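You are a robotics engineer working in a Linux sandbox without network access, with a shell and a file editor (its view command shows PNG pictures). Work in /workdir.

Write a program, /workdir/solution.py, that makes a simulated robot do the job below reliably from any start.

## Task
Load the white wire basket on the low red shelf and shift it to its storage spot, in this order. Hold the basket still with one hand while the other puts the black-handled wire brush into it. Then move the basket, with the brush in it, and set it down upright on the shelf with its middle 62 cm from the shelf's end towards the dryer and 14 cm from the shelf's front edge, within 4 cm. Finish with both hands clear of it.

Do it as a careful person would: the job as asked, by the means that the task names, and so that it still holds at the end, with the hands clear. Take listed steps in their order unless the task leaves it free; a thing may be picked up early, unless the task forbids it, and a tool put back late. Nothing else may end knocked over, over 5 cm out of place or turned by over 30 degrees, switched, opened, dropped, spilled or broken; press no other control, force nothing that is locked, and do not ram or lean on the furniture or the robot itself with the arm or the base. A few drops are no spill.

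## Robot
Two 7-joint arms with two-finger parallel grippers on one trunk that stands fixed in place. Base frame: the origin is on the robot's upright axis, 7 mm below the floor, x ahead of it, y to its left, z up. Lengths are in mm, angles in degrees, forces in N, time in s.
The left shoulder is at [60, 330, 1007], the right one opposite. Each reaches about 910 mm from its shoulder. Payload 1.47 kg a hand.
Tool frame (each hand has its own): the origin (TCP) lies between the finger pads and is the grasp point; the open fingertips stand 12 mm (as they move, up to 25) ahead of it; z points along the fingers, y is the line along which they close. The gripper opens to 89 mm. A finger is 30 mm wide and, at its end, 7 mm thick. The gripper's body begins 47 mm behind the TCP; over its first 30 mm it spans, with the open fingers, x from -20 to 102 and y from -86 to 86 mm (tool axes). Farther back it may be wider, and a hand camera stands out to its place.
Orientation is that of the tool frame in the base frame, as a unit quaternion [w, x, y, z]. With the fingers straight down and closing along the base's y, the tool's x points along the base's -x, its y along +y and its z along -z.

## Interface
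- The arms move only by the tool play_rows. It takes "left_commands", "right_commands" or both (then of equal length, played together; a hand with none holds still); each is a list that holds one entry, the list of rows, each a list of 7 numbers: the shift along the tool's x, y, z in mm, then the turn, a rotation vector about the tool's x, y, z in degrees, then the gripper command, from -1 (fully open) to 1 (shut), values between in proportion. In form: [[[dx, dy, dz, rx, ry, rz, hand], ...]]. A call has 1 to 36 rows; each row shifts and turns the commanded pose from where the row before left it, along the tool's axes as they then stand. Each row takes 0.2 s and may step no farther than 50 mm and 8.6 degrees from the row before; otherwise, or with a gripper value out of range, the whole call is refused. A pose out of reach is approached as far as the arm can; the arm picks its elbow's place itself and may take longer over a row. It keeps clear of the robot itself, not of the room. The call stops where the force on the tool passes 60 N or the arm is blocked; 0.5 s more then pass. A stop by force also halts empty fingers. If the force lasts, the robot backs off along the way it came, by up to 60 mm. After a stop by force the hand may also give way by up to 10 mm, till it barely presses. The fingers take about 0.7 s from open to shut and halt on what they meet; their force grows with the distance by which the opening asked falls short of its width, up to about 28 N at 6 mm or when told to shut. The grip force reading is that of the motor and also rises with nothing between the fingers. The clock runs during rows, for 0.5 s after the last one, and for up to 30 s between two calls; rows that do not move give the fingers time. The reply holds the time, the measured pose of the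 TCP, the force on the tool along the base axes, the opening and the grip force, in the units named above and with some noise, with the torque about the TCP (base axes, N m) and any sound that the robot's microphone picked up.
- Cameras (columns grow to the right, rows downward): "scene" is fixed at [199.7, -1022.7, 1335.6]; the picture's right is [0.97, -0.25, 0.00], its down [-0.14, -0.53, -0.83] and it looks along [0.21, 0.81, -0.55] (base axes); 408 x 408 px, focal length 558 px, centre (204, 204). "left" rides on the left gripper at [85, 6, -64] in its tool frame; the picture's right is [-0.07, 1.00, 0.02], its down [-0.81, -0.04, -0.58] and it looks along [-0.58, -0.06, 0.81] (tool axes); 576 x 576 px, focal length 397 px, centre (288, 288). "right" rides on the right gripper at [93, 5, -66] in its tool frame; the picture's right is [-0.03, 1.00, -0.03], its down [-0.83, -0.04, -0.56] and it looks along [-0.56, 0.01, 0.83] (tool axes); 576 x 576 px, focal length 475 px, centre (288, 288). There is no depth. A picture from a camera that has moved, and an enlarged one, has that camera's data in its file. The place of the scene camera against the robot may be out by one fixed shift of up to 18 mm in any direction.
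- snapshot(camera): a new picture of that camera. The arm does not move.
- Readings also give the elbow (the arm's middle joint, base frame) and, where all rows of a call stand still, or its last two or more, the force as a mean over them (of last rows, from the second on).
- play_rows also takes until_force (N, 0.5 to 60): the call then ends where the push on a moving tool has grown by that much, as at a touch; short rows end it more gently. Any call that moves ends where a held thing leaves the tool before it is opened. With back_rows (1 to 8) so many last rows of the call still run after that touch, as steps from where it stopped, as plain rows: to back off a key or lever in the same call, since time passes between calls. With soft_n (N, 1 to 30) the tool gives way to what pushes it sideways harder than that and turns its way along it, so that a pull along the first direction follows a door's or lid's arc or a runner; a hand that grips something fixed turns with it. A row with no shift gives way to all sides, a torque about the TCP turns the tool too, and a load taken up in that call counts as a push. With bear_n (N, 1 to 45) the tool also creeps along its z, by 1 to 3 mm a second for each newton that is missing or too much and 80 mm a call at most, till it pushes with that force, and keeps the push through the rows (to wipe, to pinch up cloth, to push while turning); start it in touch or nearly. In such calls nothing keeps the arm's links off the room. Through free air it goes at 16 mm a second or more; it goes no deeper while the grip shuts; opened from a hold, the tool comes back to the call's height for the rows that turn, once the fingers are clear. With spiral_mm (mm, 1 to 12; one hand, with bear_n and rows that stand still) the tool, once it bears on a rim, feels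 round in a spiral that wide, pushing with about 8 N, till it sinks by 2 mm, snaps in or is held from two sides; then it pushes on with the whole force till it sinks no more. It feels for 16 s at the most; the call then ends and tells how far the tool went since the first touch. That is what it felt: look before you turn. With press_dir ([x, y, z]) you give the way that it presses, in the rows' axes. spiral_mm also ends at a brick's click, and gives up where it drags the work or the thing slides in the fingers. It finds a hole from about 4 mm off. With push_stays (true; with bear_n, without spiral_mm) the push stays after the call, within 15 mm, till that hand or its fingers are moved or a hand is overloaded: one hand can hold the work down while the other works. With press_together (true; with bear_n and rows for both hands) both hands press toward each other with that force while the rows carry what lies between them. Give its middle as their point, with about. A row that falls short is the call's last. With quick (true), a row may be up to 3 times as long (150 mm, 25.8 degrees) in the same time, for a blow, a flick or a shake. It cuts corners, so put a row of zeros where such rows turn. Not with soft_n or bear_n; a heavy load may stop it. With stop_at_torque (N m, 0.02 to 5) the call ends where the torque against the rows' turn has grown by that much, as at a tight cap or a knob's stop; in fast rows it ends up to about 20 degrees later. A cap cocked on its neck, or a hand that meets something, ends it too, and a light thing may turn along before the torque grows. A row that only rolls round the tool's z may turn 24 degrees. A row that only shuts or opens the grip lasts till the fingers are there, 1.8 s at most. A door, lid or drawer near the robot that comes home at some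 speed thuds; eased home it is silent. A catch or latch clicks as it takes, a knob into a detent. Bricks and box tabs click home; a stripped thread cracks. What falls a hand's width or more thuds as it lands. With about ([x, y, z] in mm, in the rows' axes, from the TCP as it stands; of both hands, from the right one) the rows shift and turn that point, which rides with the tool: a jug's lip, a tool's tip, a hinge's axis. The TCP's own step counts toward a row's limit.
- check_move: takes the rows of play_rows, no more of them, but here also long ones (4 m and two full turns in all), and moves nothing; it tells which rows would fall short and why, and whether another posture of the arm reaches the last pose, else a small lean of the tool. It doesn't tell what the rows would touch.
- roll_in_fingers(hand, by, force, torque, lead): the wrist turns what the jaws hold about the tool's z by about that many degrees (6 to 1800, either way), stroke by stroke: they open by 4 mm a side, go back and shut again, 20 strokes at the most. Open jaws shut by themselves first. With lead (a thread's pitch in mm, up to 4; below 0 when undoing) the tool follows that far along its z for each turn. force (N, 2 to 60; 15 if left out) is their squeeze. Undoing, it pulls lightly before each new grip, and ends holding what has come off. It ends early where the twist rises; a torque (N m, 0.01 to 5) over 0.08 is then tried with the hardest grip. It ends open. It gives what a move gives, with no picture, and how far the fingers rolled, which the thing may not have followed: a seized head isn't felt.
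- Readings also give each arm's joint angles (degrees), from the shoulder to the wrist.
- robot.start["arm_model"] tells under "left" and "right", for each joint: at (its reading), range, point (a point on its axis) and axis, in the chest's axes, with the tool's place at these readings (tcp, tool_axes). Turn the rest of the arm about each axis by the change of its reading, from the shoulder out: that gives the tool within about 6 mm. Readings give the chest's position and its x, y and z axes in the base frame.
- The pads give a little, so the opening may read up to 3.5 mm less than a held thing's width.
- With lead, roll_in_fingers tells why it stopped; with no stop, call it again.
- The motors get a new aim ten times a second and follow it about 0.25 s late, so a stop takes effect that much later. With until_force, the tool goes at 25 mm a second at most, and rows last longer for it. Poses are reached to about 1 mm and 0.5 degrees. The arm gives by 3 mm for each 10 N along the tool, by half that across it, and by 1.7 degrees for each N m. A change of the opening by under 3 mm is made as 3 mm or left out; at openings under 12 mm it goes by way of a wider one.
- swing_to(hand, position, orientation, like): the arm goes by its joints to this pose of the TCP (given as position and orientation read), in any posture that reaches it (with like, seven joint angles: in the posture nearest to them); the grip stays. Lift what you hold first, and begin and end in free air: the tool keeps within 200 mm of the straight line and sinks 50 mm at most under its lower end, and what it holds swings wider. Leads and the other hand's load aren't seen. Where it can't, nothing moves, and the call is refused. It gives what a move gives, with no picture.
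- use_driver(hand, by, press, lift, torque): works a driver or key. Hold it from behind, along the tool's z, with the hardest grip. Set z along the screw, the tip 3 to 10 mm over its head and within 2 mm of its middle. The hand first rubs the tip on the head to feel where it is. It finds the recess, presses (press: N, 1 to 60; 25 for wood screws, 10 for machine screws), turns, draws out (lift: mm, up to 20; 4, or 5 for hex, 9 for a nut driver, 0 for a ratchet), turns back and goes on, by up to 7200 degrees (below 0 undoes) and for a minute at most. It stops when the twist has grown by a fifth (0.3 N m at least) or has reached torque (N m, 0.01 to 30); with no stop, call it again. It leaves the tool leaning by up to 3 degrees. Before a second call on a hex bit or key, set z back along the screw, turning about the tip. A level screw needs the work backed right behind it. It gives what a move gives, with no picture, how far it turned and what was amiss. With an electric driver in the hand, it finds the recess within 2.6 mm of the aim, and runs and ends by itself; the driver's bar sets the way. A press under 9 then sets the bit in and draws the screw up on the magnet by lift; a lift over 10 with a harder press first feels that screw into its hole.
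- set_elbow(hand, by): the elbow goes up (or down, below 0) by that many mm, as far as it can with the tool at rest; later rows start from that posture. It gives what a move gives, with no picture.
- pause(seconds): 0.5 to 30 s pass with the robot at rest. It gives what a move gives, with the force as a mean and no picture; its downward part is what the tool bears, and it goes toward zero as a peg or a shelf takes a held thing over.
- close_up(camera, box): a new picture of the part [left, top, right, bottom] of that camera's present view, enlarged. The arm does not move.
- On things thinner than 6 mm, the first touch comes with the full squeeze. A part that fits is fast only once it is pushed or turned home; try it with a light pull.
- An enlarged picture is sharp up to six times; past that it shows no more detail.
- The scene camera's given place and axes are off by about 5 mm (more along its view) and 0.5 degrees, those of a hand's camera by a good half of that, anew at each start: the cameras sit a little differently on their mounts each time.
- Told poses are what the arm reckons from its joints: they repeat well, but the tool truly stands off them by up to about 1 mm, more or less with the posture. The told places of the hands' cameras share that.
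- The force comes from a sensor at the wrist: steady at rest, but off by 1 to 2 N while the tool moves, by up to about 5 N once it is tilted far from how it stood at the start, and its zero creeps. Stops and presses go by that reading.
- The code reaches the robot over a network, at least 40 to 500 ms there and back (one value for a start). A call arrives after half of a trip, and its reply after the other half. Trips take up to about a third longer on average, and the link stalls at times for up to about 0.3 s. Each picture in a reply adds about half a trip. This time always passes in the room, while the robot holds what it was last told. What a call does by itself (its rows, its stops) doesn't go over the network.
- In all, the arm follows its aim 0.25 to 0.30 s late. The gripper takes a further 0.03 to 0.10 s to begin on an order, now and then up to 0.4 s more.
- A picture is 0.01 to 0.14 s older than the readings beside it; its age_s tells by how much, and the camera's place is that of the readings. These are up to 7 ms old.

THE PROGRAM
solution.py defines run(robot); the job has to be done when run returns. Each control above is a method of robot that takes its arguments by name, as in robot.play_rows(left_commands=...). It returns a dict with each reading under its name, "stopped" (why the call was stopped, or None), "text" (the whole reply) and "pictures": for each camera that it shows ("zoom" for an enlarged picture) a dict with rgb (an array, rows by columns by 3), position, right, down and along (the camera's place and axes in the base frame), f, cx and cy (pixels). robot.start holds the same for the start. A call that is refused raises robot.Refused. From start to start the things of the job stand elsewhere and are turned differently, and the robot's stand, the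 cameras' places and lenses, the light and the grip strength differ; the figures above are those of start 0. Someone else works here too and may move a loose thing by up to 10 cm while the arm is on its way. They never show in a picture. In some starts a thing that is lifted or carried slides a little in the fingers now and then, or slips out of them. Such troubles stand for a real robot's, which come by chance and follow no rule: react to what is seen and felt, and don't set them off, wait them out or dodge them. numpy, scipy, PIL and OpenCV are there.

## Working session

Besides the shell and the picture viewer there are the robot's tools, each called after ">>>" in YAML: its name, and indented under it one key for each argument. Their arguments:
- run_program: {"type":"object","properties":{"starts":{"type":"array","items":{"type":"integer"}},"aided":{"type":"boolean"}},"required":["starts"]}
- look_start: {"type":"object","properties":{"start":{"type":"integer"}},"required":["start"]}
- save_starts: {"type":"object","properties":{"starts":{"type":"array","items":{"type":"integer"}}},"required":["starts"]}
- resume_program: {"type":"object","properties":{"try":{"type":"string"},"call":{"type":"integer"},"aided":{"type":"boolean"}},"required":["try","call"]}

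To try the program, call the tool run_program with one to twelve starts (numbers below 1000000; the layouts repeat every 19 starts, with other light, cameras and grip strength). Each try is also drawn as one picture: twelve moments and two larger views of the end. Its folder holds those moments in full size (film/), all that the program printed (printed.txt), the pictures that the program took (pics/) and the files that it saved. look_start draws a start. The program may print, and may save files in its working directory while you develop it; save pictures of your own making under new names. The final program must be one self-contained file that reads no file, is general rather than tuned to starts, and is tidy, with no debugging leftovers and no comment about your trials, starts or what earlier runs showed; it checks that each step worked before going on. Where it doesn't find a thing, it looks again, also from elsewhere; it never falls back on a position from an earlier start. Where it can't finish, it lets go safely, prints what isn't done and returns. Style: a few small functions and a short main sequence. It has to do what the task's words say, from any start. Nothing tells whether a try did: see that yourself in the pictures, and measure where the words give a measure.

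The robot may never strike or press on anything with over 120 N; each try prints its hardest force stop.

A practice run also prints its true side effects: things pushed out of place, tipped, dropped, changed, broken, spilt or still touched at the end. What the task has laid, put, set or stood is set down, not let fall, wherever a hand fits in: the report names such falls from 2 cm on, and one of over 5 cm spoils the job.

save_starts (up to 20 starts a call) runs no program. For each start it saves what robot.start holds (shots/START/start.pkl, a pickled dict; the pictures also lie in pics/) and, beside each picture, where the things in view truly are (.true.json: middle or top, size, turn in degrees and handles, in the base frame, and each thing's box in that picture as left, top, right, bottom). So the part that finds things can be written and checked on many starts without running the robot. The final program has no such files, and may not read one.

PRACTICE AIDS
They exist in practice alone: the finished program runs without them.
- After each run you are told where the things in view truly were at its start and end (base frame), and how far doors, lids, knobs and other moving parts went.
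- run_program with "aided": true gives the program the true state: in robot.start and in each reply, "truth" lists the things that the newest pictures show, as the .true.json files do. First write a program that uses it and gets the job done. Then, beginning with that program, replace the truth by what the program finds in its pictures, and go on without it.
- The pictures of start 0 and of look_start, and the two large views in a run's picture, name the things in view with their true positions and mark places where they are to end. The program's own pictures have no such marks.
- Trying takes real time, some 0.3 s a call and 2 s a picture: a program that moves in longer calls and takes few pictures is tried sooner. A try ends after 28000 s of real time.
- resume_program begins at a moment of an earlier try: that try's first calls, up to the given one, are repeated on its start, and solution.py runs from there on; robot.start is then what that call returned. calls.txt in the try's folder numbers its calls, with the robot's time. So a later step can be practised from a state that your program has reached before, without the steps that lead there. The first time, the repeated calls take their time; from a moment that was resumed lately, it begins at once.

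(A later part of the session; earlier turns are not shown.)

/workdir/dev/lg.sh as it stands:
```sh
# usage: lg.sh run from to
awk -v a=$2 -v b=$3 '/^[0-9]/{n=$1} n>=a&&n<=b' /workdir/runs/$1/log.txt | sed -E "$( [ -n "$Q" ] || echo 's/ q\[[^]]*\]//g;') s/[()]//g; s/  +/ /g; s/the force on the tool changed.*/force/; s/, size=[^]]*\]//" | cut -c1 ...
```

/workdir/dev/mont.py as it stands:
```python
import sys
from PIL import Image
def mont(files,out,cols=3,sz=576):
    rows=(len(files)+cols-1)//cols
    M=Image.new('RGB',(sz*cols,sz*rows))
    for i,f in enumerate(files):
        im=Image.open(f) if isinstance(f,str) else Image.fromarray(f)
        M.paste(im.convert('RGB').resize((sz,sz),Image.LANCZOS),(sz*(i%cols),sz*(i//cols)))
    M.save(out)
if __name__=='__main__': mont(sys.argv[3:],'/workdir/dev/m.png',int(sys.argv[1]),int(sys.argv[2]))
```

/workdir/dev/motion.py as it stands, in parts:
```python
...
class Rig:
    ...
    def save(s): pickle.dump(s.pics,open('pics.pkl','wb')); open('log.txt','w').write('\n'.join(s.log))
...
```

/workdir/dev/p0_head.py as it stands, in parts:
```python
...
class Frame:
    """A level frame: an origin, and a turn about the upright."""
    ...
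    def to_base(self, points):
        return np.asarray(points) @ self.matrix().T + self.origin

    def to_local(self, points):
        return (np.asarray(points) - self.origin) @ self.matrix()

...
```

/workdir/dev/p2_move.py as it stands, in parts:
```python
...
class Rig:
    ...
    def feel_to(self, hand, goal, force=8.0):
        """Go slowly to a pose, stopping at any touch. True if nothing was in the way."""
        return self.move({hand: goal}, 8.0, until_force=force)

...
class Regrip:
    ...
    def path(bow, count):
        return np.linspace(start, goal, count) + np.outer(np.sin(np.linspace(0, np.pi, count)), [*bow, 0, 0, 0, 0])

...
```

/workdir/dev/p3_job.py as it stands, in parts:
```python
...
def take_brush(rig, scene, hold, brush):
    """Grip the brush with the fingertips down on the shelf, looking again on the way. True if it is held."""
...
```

>>> run_program:
  starts: [0,2,6,8,14,15]

```text
start 0: the program ran to its end; ended at 698 s after 278 calls; force stops 0; side effects: none; picture: runs/022_start0/film.png
truly, at the start (base frame, mm): wire brush middle [474.0, -263.0, 486.0], turned 79.0 degrees; freezer basket middle [483.0, 119.0, 562.0], turned -170.0 degrees; low red shelf top [500.0, -369.0, 477.0], turned -3.0 degrees; wood filler tube middle [547.0, -462.0, 621.0], turned -49.0 degrees; stir stick middle [417.0, -558.0, 614.0], turned 2.0 degrees; stir stick middle [410.0, -550.0, 598.0], turned -6.0 degrees; painters caulk tube middle [555.0, -590.0, 621.0], turned -106.0 degrees
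truly, at the end (base frame, mm): wire brush middle [476.0, 102.0, 492.0], turned 100.0 degrees; freezer basket middle [481.0, 118.0, 562.0], turned -171.0 degrees; low red shelf top [500.0, -369.0, 477.0], turned -3.0 degrees
Not done: the brush was not found

start 2: the program ran to its end; ended at 268 s after 111 calls; force stops 0; side effects: none; picture: runs/022_start2/film.png
truly, at the start (base frame, mm): wire brush middle [528.0, -324.0, 473.0], turned 134.0 degrees; freezer basket middle [526.0, 39.0, 549.0], turned 166.0 degrees; low red shelf top [563.0, -360.0, 464.0], turned 3.0 degrees; stir stick middle [500.0, -556.0, 599.0], turned 8.0 degrees; stir stick middle [495.0, -552.0, 589.0], turned 4.0 degrees; stir stick middle [491.0, -548.0, 583.0], turned 0.0 degrees; caulking gun trigger middle [445.0, -672.0, 493.0], turned to -0.0 degrees (shut 0.0, open 20.0); enamel paint can middle [494.0, -528.0, 522.0], turned -77.0 degrees; fire stop tube middle [608.0, -679.0, 608.0], turned -92.0 degrees; caulking gun middle [464.0, -719.0, 493.0], turned -11.0 degrees; used caulk cartridge middle [496.0, -782.0, 489.0], turned -11.0 degrees; painters caulk tube middle [644.0, -572.0, 608.0], turned -70.0 degrees
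truly, at the end (base frame, mm): wire brush middle [541.0, -162.0, 479.0], turned 113.0 degrees; freezer basket middle [557.0, -141.0, 549.0], turned -176.0 degrees; low red shelf top [563.0, -360.0, 464.0], turned 3.0 degrees
truly, parts that move: caulking gun trigger turns from 0 (shut) to 20 (open) degrees: -0 at the start, -0 to -0 on the way, -0 at the end
Done: the basket stands at its storage spot with the brush in it.

start 6: the program ran to its end; ended at 385 s after 162 calls; force stops 0; side effects: none; picture: runs/022_start6/film.png
truly, at the start (base frame, mm): wire brush middle [655.0, -206.0, 480.0], turned 52.0 degrees; freezer basket middle [612.0, 215.0, 555.0], turned 175.0 degrees; low red shelf top [595.0, -305.0, 471.0], turned 0.0 degrees; wood filler tube middle [652.0, -398.0, 614.0], turned -105.0 degrees
truly, at the end (base frame, mm): wire brush middle [655.0, -206.0, 480.0], turned 52.0 degrees; freezer basket middle [612.0, 215.0, 555.0], turned 175.0 degrees; low red shelf top [595.0, -305.0, 471.0], turned 0.0 degrees; wood filler tube middle [652.0, -398.0, 614.0], turned -105.0 degrees; stir stick middle [523.0, -498.0, 607.0], turned 6.0 degrees; stir stick middle [519.0, -494.0, 597.0], turned 1.0 degrees; stir stick middle [515.0, -490.0, 591.0], turned -3.0 degrees; enamel paint can middle [518.0, -470.0, 530.0], turned -80.0 degrees
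truly, parts that move: caulking gun trigger turns from 0 (shut) to 20 (open) degrees: -0 at the start, -0 to -0 on the way, -0 at the end
Not done: the brush could not be laid in the basket

start 8: the program ran to its end; ended at 802 s after 369 calls; force stops 0; side effects: none; picture: runs/022_start8/film.png
truly, at the start (base frame, mm): wire brush middle [539.0, -74.0, 485.0], turned -172.0 degrees; freezer basket middle [499.0, 345.0, 561.0], turned -2.0 degrees; low red shelf top [553.0, -281.0, 476.0], turned 3.0 degrees; wood filler tube middle [616.0, -342.0, 627.0], turned -81.0 degrees
truly, at the end (base frame, mm): wire brush middle [557.0, -53.0, 485.0], turned -100.0 degrees; freezer basket middle [499.0, 345.0, 561.0], turned -2.0 degrees; low red shelf top [553.0, -281.0, 476.0], turned 3.0 degrees; wood filler tube middle [616.0, -342.0, 627.0], turned -81.0 degrees; painters caulk tube middle [608.0, -464.0, 627.0], turned -113.0 degrees; stir stick middle [481.0, -470.0, 599.0], turned 0.0 degrees; stir stick middle [486.0, -474.0, 605.0], turned 4.0 degrees; stir stick middle [489.0, -478.0, 615.0], turned 8.0 degrees
Not done: the brush could not be laid in the basket

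start 14: the program ran to its end; ended at 248 s after 105 calls; force stops 0; side effects: none; picture: runs/022_start14/film.png
truly, at the start (base frame, mm): wire brush middle [283.0, -515.0, 478.0], turned 106.0 degrees; freezer basket middle [616.0, -209.0, 553.0], turned -37.0 degrees; low red shelf top [227.0, -634.0, 469.0], turned -41.0 degrees; stir stick middle [45.0, -731.0, 605.0], turned -36.0 degrees; stir stick middle [44.0, -725.0, 595.0], turned -40.0 degrees; stir stick middle [44.0, -719.0, 589.0], turned -44.0 degrees; painters caulk tube middle [152.0, -842.0, 613.0], turned -177.0 degrees; wood filler tube middle [211.0, -786.0, 613.0], turned -89.0 degrees; fire stop tube middle [25.0, -888.0, 613.0], turned -150.0 degrees; enamel paint can middle [60.0, -707.0, 528.0], turned -121.0 degrees; caulking gun trigger middle [-76.0, -776.0, 498.0], turned to -0.0 degrees (shut 0.0, open 20.0); caulking gun middle [-95.0, -823.0, 498.0], turned -55.0 degrees; interior paint can middle [-139.0, -1051.0, 757.0], turned -141.0 degrees; used caulk cartridge middle [-115.0, -890.0, 494.0], turned -55.0 degrees
truly, at the end (base frame, mm): wire brush middle [347.0, -483.0, 484.0], turned 70.0 degrees; freezer basket middle [376.0, -473.0, 553.0], turned -41.0 degrees; low red shelf top [227.0, -634.0, 469.0], turned -41.0 degrees; wood filler tube middle [211.0, -786.0, 613.0], turned -89.0 degrees; stir stick middle [45.0, -731.0, 605.0], turned -36.0 degrees; stir stick middle [44.0, -725.0, 595.0], turned -40.0 degrees; stir stick middle [44.0, -719.0, 589.0], turned -44.0 degrees; painters caulk tube middle [152.0, -842.0, 613.0], turned -177.0 degrees; enamel paint can middle [60.0, -707.0, 528.0], turned -121.0 degrees; fire stop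 tube middle [25.0, -888.0, 613.0], turned -150.0 degrees
truly, parts that move: caulking gun trigger turns from 0 (shut) to 20 (open) degrees: -0 at the start, -0 to -0 on the way, -0 at the end
Done: the basket stands at its storage spot with the brush in it.

start 15: the program ran to its end; ended at 214 s after 109 calls; force stops 0; side effects: none; picture: runs/022_start15/film.png
truly, at the start (base frame, mm): wire brush middle [523.0, -204.0, 489.0], turned 180.0 degrees; freezer basket middle [548.0, 187.0, 565.0], turned 171.0 degrees; low red shelf top [510.0, -340.0, 480.0], turned -2.0 degrees
truly, at the end (base frame, mm): wire brush middle [468.0, -164.0, 489.0], turned 88.0 degrees; freezer basket middle [547.0, 186.0, 565.0], turned 172.0 degrees; low red shelf top [510.0, -340.0, 480.0], turned -2.0 degrees; wood filler tube middle [592.0, -460.0, 616.0], turned -92.0 degrees; stir stick middle [430.0, -531.0, 616.0], turned 3.0 degrees; stir stick middle [426.0, -526.0, 606.0], turned -1.0 degrees; stir stick middle [422.0, -522.0, 600.0], turned -5.0 degrees
truly, parts that move: caulking gun trigger turns from 0 (shut) to 20 (open) degrees: -0 at the start, -0 to -0 on the way, -0 at the end
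Not done: the basket was not found
```

```bash
cd /workdir && cat > dev/ev.sh <<'E'
# key events of a run: ev.sh run from to
sh /workdir/dev/lg.sh $1 ${2:-0} ${3:-9999} | grep -E "plan_|find_brush|gone|left the tool|thud|short|clear of|limit|blocked|feel_to.*STOP|jaws<take_brush.* g (1|0|4[0-4])|<lay_brush" | sed -E 's/ F [-0-9. ]+ g/ g/; s/<(advance_brush|put_in|take_firmly)//' | cut -c1-${W:-150}
E
echo 6; Q=1 sh dev/lg.sh 022_start6 17 27 | grep -v fit_ | cut -c1-230; echo 8; sh dev/ev.sh 022_start8 17 75 | tail -12; echo 15; sh dev/lg.sh 022_start15 66 110 | grep -E "fit_basket|take_end|left the" | cut -c1-110
```

```text
6
17 t35.5 travel<stand_back |l 582 168 954 a 1 0 25 F 0.2 -0.1 -0.2 g 89.0 q[-78 -40 89 122 50 42 -14]
18 t36.9 jaws<take_brush |r 588 -156 952 a 1 -0 25 F -0.5 0.9 1.1 g 46.1 q[-80 -24 97 124 27 32 1]
19 t41.7 travel<take_brush |r 655 -220 830 a -128 -0 0 F 0.1 -0.2 0.3 g 46.1 q[-123 -61 110 88 59 74 107]
20 t44.6 take_brush<advance_brush |r 656 -221 676 a -128 0 -0 F 0.0 0.0 0.2 g 46.1 q[-127 -74 121 87 70 61 103]
21 t50.3 feel_to<take_brush |r 655 -220 552 a -128 0 -0 F 0.0 0.0 0.3 g 46.1 q[-133 -88 129 76 76 53 104]
22 snap right #10 look<take_brush
 brush_is_gone False
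23 t52.8 feel_to<take_brush |r 655 -220 525 a -128 0 -0 F -1.4 0.2 0.7 g 45.4 q[-135 -91 130 72 77 52 105] STOP row 5 right hand: force
24 t54.0 touch_down<take_brush |r 655 -220 525 a -128 0 -0 F -1.1 0.1 1.2 g 46.1 q[-135 -91 130 72 77 52 105] STOP row 2 right hand: force
25 t55.3 jaws<let_go |l 582 169 954 a 1 0 25 F 0.0 0.0 0.3 g 49.9 q[-78 -40 89 122 50 42 -14] |r 654 -219 525 a -128 0 -0 F -3.0 0.7 0.7 g 49.6 q[-135 -91 130 72 77 52 105]
26 t58.7 rise_to<stand_back |r 657 -221 834 a -128 -0 0 F 0.2 0.1 -0.1 g 49.9 q[-123 -61 109 88 59 75 107]
27 t59.9 travel<stand_back |l 582 225 954 a 1 -0 25 F -0.3 -0.4 0.1 g 49.9 q[-79 -35 85 126 49 40 -20]
8
 plan_regrip 'left', [ 139.5, -612.1], 77.26, -0.4
 brush_is_gone False
47 t103.7 jaws<take_brush |r 536 -127 503 a -103 -0 -27 g 43.3
 brush_is_gone False
57 t126.0 jaws<take_brush |l 542 -45 504 a 78 -0 -15 g 18.1
61 t135.0 travel<take_end |r 502 65 833 a -30 -0 3 g 50.4 right hand out of reach, approached as far as the arm can: row 14 row 14: the arm would meet
64 t139.3 rise_to<stand_back |l 542 -45 539 a 77 0 -15 g 49.6 left hand out of reach, approached as far as the arm can: row 2 row 2: the arm would mee
65 t140.2 rise_to<travel |l 542 -45 539 a 77 0 -15 g 49.6 left hand out of reach, approached as far as the arm can: row 1 row 1: the arm would meet th
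 find_brush None
 find_brush Brush[539.8, -52.2, 480.9], yaw=-103.32, length=189.76, side=1
 plan_regrip 'left', [ 140. , -609.9], 78.25, -0.38
 plan_regrip 'left', [ 139. , -612.7], 76.67, -0.4
15
81 t166.4 jaws<take_end |r 477 -312 841 a -91 0 -27 F 0.3 -0.1 -0.3 g 49.7
82 t170.3 travel<take_end |r 520 9 838 a -9 -0 15 F 0.7 0.0 0.1 g 49.7
83 t171.9 take_end<put_in |r 519 11 705 a -9 -0 15 F 0.5 0.4 0.1 g 49.7
84 snap right #18 look<take_end
 fit_basket Basket[547.6, 185.7, 485.7], yaw=-8.31, 0.66
85 t173.9 take_end<put_in |r 521 1 688 a -8 0 15 F 0.6 0.2 0.0 g 49.7
86 t176.7 feel_to<take_end |r 520 2 638 a -8 -0 15 F 0.5 0.2 0.0 g 49.7
87 snap right #19 look<take_end
 fit_basket Basket[547.3, 185.5, 486.8], yaw=-8.28, 0.58
88 t178.3 jaws<take_end |r 521 2 638 a -8 1 15 F 0.6 -0.4 0.0 g 14.3
 fit_basket Basket[ 604.8, -232.6, 483.5], yaw=11.33, 0.17
 fit_basket Basket[ 674.3, -486.6, 474.1], yaw=12.74, 0.21
 fit_basket Basket[ 674.3, -486.3, 474.8], yaw=12.76, 0.21
```

```bash
cd /workdir && Q=1 sh dev/lg.sh 022_start8 59 65 | sed -E 's/ F [-0-9. ]+ g/ g/g; s/hand out of reach.*/SHORT/' | cut -c1-170; echo; Q=1 sh dev/lg.sh 022_start15 89 93 | sed -E 's/ F [-0-9. ]+ g/ g/g; s/hand out of reach.*/SHORT/'| cut -c1-170; echo; W=110 sh dev/ev.sh 022_start0 | grep -v -E "plan_regrip|gone False|rise_to<lay|travel<lay.*g 18" | head -50
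```

```text
59 t130.4 take_firmly<advance_brush |r 521 -191 834 a -103 0 -27 g 64.4 q[-52 20 62 135 18 27 95]
60 t131.5 jaws<take_end |r 521 -192 834 a -103 0 -27 g 50.4 q[-52 20 62 135 18 27 95]
61 t135.0 travel<take_end |r 502 65 833 a -30 -0 3 g 50.4 q[8 40 43 96 -35 58 94] right SHORT
62 t136.3 touch_down<let_go |l 542 -45 504 a 77 -0 -15 g 18.1 q[15 82 23 76 -23 22 117] STOP row 3 left hand: force
63 t137.6 jaws<let_go |l 542 -45 504 a 77 -0 -15 g 49.6 q[15 82 24 77 -23 22 116] |r 502 65 832 a -30 -0 3 g 50.4 q[8 40 43 96 -35 58 94]
64 t139.3 rise_to<stand_back |l 542 -45 539 a 77 0 -15 g 49.6 q[4 82 37 80 -48 30 130] left SHORT
65 t140.2 rise_to<travel |l 542 -45 539 a 77 0 -15 g 49.6 q[4 82 37 80 -48 30 130] left SHORT

89 t179.8 rise_to<travel |l 479 -170 564 a 89 -0 -15 g 18.1 q[-105 -81 142 73 79 43 94] left SHORT
90 t186.6 touch_down<let_go |l 480 -170 508 a 89 -0 -15 g 18.1 q[-108 -91 143 63 81 41 95] STOP row 30 left hand: force
91 t187.7 touch_down<let_go |r 522 1 638 a -8 1 15 g 14.3 q[12 54 25 105 -73 29 100] STOP row 2 right hand: force
92 t189.0 jaws<let_go |l 480 -170 508 a 89 -0 -15 g 50.0 q[-108 -91 143 63 81 41 95] |r 520 2 638 a -8 1 15 g 50.0 q[12 54 26 104 -72 29 99]
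93 t191.0 rise_to<stand_back |l 480 -170 644 a 89 -0 -15 g 50.0 q[-100 -72 136 82 77 48 94] |r 521 2 724 a -8 1 15 g 50.0 q[6 42 33 111 -62 34 91] left SHORT

 find_brush Brush[ 485.5, -268. , 487.7], yaw=78.34, length=184.36, side=1
 plan_pinch 'right', [-12. , 0. , 12.5, 0. , 0. , 0. ]
28 t62.2 jaws<take_brush |r 484 -280 503 a 78 -0 0 g 18.2
31 t68.1 touch_down<lay_brush |r 448 -332 503 a 102 -0 0 g 18.2 STOP row 10 right hand: force
32 t69.7 jaws<lay_brush |r 449 -332 502 a 102 0 0 g 38.3
 find_brush Brush[ 444.6, -318.1, 487.7], yaw=101.99, length=183.11, side=1
49 t115.3 jaws<take_brush |l 417 -247 505 a 102 -0 -27 g 43.2
59 t139.0 jaws<take_brush |r 447 -325 506 a -78 0 -15 g 18.2
61 t142.1 take_firmly |l 414 -232 591 a 102 0 -27 g 65.3 left hand out of reach, approached as far as the arm 
 find_brush Brush[ 442.9, -318.6, 487.7], yaw=102.74, length=182.59, side=1
80 t194.2 jaws<take_brush |l 415 -248 505 a 103 -0 -27 g 43.2
90 t219.2 jaws<take_brush |r 444 -326 506 a -77 -0 -15 g 18.2
92 t222.6 take_firmly |l 411 -233 598 a 103 0 -27 g 65.3 left hand out of reach, approached as far as the arm 
 find_brush Brush[ 442.2, -319.3, 487.7], yaw=103.62, length=182.74, side=1
111 t276.2 jaws<take_brush |l 413 -250 505 a 104 -0 -28 g 43.2
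121 t299.8 jaws<take_brush |r 444 -326 506 a -76 0 -15 g 18.2
123 t303.0 take_firmly |l 409 -229 618 a 103 0 -27 g 65.3 left hand out of reach, approached as far as the arm
 find_brush Brush[ 442.6, -319.4, 487.7], yaw=104.80, length=183.42, side=1
142 t355.4 jaws<take_brush |l 412 -251 505 a 105 -0 -27 g 43.2
152 t380.3 jaws<take_brush |r 444 -326 505 a -75 -0 -15 g 18.2
154 t383.9 take_firmly |l 404 -226 645 a 105 0 -27 g 64.4 left hand out of reach, approached as far as the arm
 find_brush Brush[ 443.9, -320.9, 487.7], yaw=105.16, length=181.95, side=1
173 t435.9 jaws<take_brush |l 414 -252 505 a 105 0 -27 g 42.9
183 t459.7 jaws<take_brush |r 446 -328 506 a -75 -0 -15 g 18.2
185 t463.3 take_firmly |l 405 -221 672 a 105 -0 -27 g 64.4 left hand out of reach, approached as far as the ar
 find_brush Brush[ 444.6, -320.6, 487.7], yaw=106.79, length=182.78, side=1
204 t514.9 jaws<take_brush |l 412 -254 505 a 107 -0 -27 g 43.2
214 t539.0 jaws<take_brush |r 447 -327 506 a -73 -0 -15 g 17.5
216 t544.3 take_firmly |l 397 -206 751 a 107 -0 -27 g 65.3 left hand out of reach, approached as far as the ar
 find_brush Brush[ 442.8, -321.4, 487.7], yaw=106.15, length=183.26, side=1
235 t595.6 jaws<take_brush |l 410 -253 505 a 106 -0 -27 g 43.2
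245 t619.6 jaws<take_brush |r 445 -327 505 a -74 -0 -15 g 18.2
257 t646.9 travel<lay_brush |r 490 96 747 a -81 -0 -15 g 17.5
258 t656.7 feel_to<lay_brush |r 489 97 520 a -81 0 -15 g 18.2
259 t659.0 touch_down<lay_brush |r 490 98 511 a -81 0 -15 g 18.2 STOP row 6 right hand: force
260 t660.3 jaws<lay_brush |r 489 98 511 a -81 0 -15 g 38.0
 find_brush None
 find_brush None
 find_brush None
```

```bash
cd /workdir && ls runs/022_start8/film runs/022_start15/film runs/022_start6/film | tr '\n' ' '
```

```text
runs/022_start15/film: 00_0s.png 01_23s.png 02_33s.png 03_53s.png 04_71s.png 05_82s.png 06_99s.png 07_113s.png 08_135s.png 09_162s.png 10_187s.png 11_214s.png  runs/022_start6/film: 00_0s.png 01_17s.png 02_50s.png 03_73s.png 04_95s.png 05_123s.png 06_151s.png 07_194s.png 08_231s.png 09_275s.png 10_343s.png 11_385s.png  runs/022_start8/film: 00_0s.png 01_33s.png 02_74s.png 03_101s.png 04_135s.png 05_201s.png 06_253s.png 07_357s.png 08_444s.png 09_549s.png 10_759s.png 11_802s.png 
```

```bash
cd /workdir && Q=1 sh dev/lg.sh 022_start0 59 61 | cut -c1-250 | sed -E 's/ F [-0-9. ]+ g/ g/g'; grep -h -o "row [0-9]*: [a-z ]*" runs/022_start*/log.txt | sed -E 's/row [0-9]+//' | sort | uniq -c; python3 - <<'E'
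import pickle,sys,glob
sys.path.insert(0,'dev')
from mont import mont
P=pickle.load(open('runs/022_start0/pics.pkl','rb')); Q=pickle.load(open('runs/022_start6/pics.pkl','rb'))
mont(['runs/022_start8/film/04_135s.png','runs/022_start15/film/10_187s.png','runs/022_start6/film/02_50s.png',Q[10]['rgb'],P[-6]['rgb'],P[-5]['rgb']],'dev/m.png',3,420)
E
```

```text
59 t139.0 jaws<take_brush |r 447 -325 506 a -78 0 -15 g 18.2 q[-125 -87 131 117 111 67 10]
60 t140.6 jaws<take_firmly |l 417 -247 522 a 102 0 -27 g 65.3 q[46 84 15 74 -0 -0 146]
61 t142.1 take_firmly<advance_brush |l 414 -232 591 a 102 0 -27 g 65.3 q[43 69 15 90 2 -2 146] left hand out of reach, approached as far as the arm can: row 3 row 3: the arm would meet the other arm; short
      1 : joint 
     42 : the arm would meet the other arm
```

View /workdir/dev/m.png

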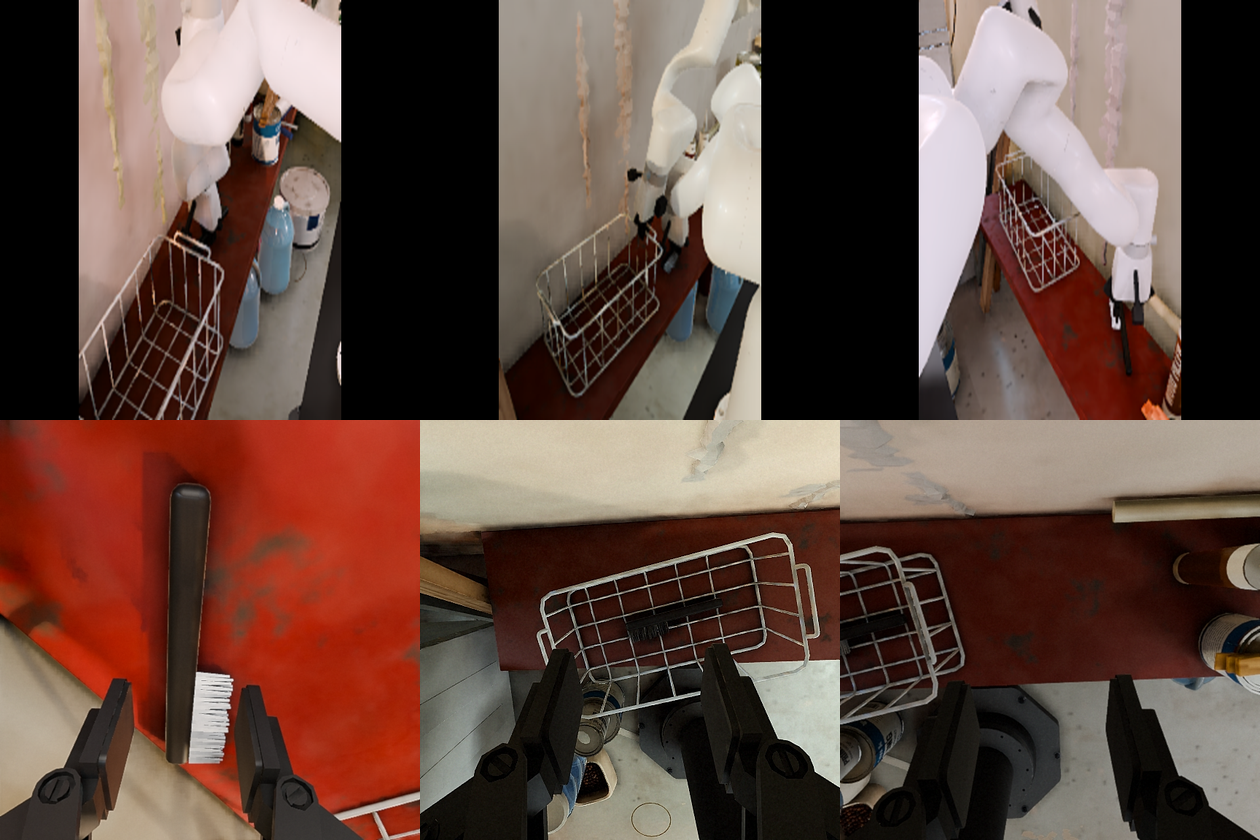

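```bash
cd /workdir && cat > dev/fk.py <<'E'
import pickle,numpy as np
from scipy.spatial.transform import Rotation as R
def fk(s,h,q):
    m=pickle.load(open(f'/workdir/shots/{s}/start.pkl','rb'))['arm_model'][h]
    P=np.r_[m['point'],[m['tcp']]].astype(float); A=np.array(m['axis'],float)
    for i in range(7):
        r=R.from_rotvec(A[i]*np.radians(q[i]-m['at'][i])); P[i+1:]=r.apply(P[i+1:]-P[i])+P[i]
        if i<6: A[i+1:]=r.apply(A[i+1:])
    return (P+[0,0,1007]).round().astype(int)
E
python3 - <<'E'
import sys; sys.path.insert(0,'dev')
from fk import *
for s,h,q in[(0,'right',[-125,-87,131,117,111,67,10]),(0,'left',[46,84,15,74,0,0,146]),(0,'left',[43,69,15,90,2,-2,146]),(0,'right',[-138,-71,150,111,101,36,-147]),(0,'right',[-63,-56,69,139,64,53,-25]),(0,'left',[-30,-15,52,138,6,28,16])]:
    P=fk(s,h,q); print(h,'elbow',P[3],'wrist',P[5],'tcp',P[7])
from PIL import Image
Q=pickle.load(open('runs/022_start0/pics.pkl','rb'))
ims=[Q[i]['rgb'][50:190] for i in(3,5,7)]; Image.fromarray(np.vstack(ims)).save('dev/m.png')
E
```

```text
right elbow [ 261 -112  988] wrist [ 429 -320  760] tcp [ 442 -328  503]
left elbow [256 107 987] wrist [337 -91 709] tcp [ 410 -247  516]
left elbow [ 264  121 1065] wrist [343 -74 784] tcp [ 422 -230  593]
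right elbow [ 295 -154 1059] wrist [ 448 -250  758] tcp [ 487 -277  504]
right elbow [  -2 -101 1186] wrist [ 338 -185 1154] tcp [ 505 -227  962]
left elbow [  42  272 1298] wrist [ 348  188 1148] tcp [517 160 955]
```

View /workdir/dev/m.png

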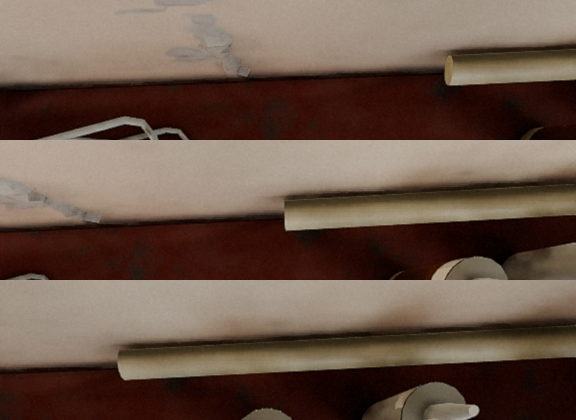

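```bash
cd /workdir && python3 - <<'E'
import pickle,numpy as np
exec(open('dev/p0_head.py').read())
Q=pickle.load(open('runs/022_start0/pics.pkl','rb'))
A=np.zeros((3,3));b=np.zeros(3)
for i,(u,v) in zip((3,5,7),((449,120),(286,126),(122,135))):
    p=Q[i]; d=np.array(p['along'])+np.array(p['right'])*(u-p['cx'])/p['f']+np.array(p['down'])*(v-p['cy'])/p['f']; d/=np.linalg.norm(d); M=np.eye(3)-np.outer(d,d); A+=M; b+=M@p['position']
X=np.linalg.solve(A,b); S=Frame(Frame(np.array([500,-369,477.]),-3).to_base([-140,840,0]),-3); print(S.to_local(X), 30*((X-p['position'])@p['along'])/p['f'])
E
cat > solution.py <<'E'
import numpy as np
from scipy.spatial.transform import Rotation
def run(robot):
    S={'r':robot.start}
    def rep(t,h):
        r=S['r']; print(t,r['time'],np.round(r[h+'_position']),'E',np.round(r[h+'_elbow']),np.round(r[h+'_joint angles']),r[h+'_ft_force'],'SHORT' if 'short' in r['text'] else '')
    def mv(h,d,g):
        w,x,y,z=S['r'][h+'_orientation']; v=Rotation.from_quat([x,y,z,w]).inv().apply(np.array(d)/12)
        S['r']=robot.play_rows(**{h+'_commands':[[[*map(float,v),0,0,0,1-2*g/89]]*12]}); rep(f'mv {h}',h)
    def el(h,by=500):
        S['r']=robot.set_elbow(hand=h,by=by); rep('elbow '+h,h); print('  ',[l[:150] for l in S['r']['text'].split('\n') if 'elbow ' in l or 'went' in l])
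    el('right'); el('left'); mv('left',[-14,65,315],65); el('left'); mv('right',[0,0,300],0); el('right'); mv('right',[0,0,-280],0); el('right'); el('right')
E
```

```text
[ 269.40689356 -791.30098307   91.99576462] 29.205585675009132
```

>>> resume_program:
  try: "022_start0"
  call: 60

```text
start 0: the program crashed; ended at 141 s after 1 calls; force stops 0; side effects: rack scraper is still touched; picture: runs/023_start0/film.png
truly, at the start (base frame, mm): wire brush middle [474.0, -263.0, 486.0], turned 79.0 degrees; freezer basket middle [483.0, 119.0, 562.0], turned -170.0 degrees; low red shelf top [500.0, -369.0, 477.0], turned -3.0 degrees; wood filler tube middle [547.0, -462.0, 621.0], turned -49.0 degrees; stir stick middle [417.0, -558.0, 614.0], turned 2.0 degrees; stir stick middle [410.0, -550.0, 598.0], turned -6.0 degrees; painters caulk tube middle [555.0, -590.0, 621.0], turned -106.0 degrees
truly, at the end (base frame, mm): wire brush middle [433.0, -319.0, 503.0], turned 102.0 degrees; freezer basket middle [483.0, 119.0, 562.0], turned -170.0 degrees; low red shelf top [500.0, -369.0, 477.0], turned -3.0 degrees; wood filler tube middle [547.0, -462.0, 621.0], turned -49.0 degrees; enamel paint can middle [414.0, -530.0, 536.0], turned -83.0 degrees; stir stick middle [410.0, -550.0, 598.0], turned -6.0 degrees; stir stick middle [417.0, -558.0, 614.0], turned 2.0 degrees; painters caulk tube middle [555.0, -590.0, 621.0], turned -106.0 degrees
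Traceback (most recent call last):
  File "solution.py", line 12, in run
    el('right'); el('left'); mv('left',[-14,65,315],65); el('left'); mv('right',[0,0,300],0); el('right'); mv('right',[0,0,-280],0); el('right'); el('right')
    ~~^^^^^^^^^
  File "solution.py", line 11, in el
    S['r']=robot.set_elbow(hand=h,by=by); rep('elbow '+h,h); print('  ',[l[:150] for l in S['r']['text'].split('\n') if 'elbow ' in l or 'went' in l])
           ~~~~~~~~~~~~~~~^^^^^^^^^^^^^^
Refused: 500 is not a number from -400 to 400
```

```bash
cd /workdir && sed -i 's/by=500/by=400/' solution.py
```

```text
(no output)
```

>>> resume_program:
  try: "022_start0"
  call: 60

```text
start 0: the program ran to its end; ended at 161 s after 9 calls; force stops 0; side effects: rack scraper is still touched; picture: runs/024_start0/film.png
truly, at the start (base frame, mm): wire brush middle [474.0, -263.0, 486.0], turned 79.0 degrees; freezer basket middle [483.0, 119.0, 562.0], turned -170.0 degrees; low red shelf top [500.0, -369.0, 477.0], turned -3.0 degrees; wood filler tube middle [547.0, -462.0, 621.0], turned -49.0 degrees; stir stick middle [417.0, -558.0, 614.0], turned 2.0 degrees; stir stick middle [410.0, -550.0, 598.0], turned -6.0 degrees; painters caulk tube middle [555.0, -590.0, 621.0], turned -106.0 degrees
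truly, at the end (base frame, mm): wire brush middle [432.0, -319.0, 521.0], turned 102.0 degrees; freezer basket middle [483.0, 119.0, 562.0], turned -170.0 degrees; low red shelf top [500.0, -369.0, 477.0], turned -3.0 degrees; wood filler tube middle [547.0, -462.0, 621.0], turned -49.0 degrees; enamel paint can middle [414.0, -530.0, 536.0], turned -83.0 degrees; stir stick middle [410.0, -550.0, 598.0], turned -6.0 degrees; stir stick middle [417.0, -558.0, 614.0], turned 2.0 degrees; painters caulk tube middle [555.0, -590.0, 621.0], turned -106.0 degrees; fire stop tube middle [509.0, -716.0, 621.0], turned -82.0 degrees
elbow right 142.4 [ 447. -325.  505.] E [ 336. -263. 1095.] [-164.  -63.  166.  115.   84.   27.    4.] [0.7, -0.1, -0.3] 
   []
elbow left 143.6 [ 417. -247.  522.] E [258. 108. 989.] [ 46.  84.  15.  74.  -0.  -0. 146.] [-0.2, -0.1, -0.3] 
   []
mv left 147.1 [ 403. -182.  837.] E [ 198.  217. 1246.] [ 33.  27.  23. 117.   7.  14. 146.] [0.1, -0.2, -0.3] 
elbow left 148.3 [ 403. -182.  836.] E [ 198.  217. 1245.] [ 33.  27.  23. 116.   7.  14. 146.] [0.1, -0.1, -0.5] 
   []
mv right 151.7 [ 445. -324.  805.] E [ 140. -281. 1290.] [-117.  -12.  112.  140.   37.   46.   45.] [0.6, -0.1, -1.4] 
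elbow right 153.7 [ 446. -324.  805.] E [ 135. -329. 1295.] [-167.   -4.  163.  142.   24.   41.   54.] [0.3, -0.2, -1.6] 
   []
mv right 157.7 [ 446. -324.  526.] E [ 318. -211. 1097.] [-150.  -63.  154.  118.   91.   38.    5.] [0.5, -0.1, -1.1] 
elbow right 159.2 [ 446. -324.  526.] E [ 328. -256. 1113.] [-162.  -59.  164.  118.   84.   28.    5.] [0.6, -0.2, -1.0] 
   []
elbow right 160.5 [ 446. -324.  526.] E [ 333. -291. 1119.] [-170.  -58.  173.  119.   77.   22.    7.] [0.7, 0.1, -1.3] 
   []
```

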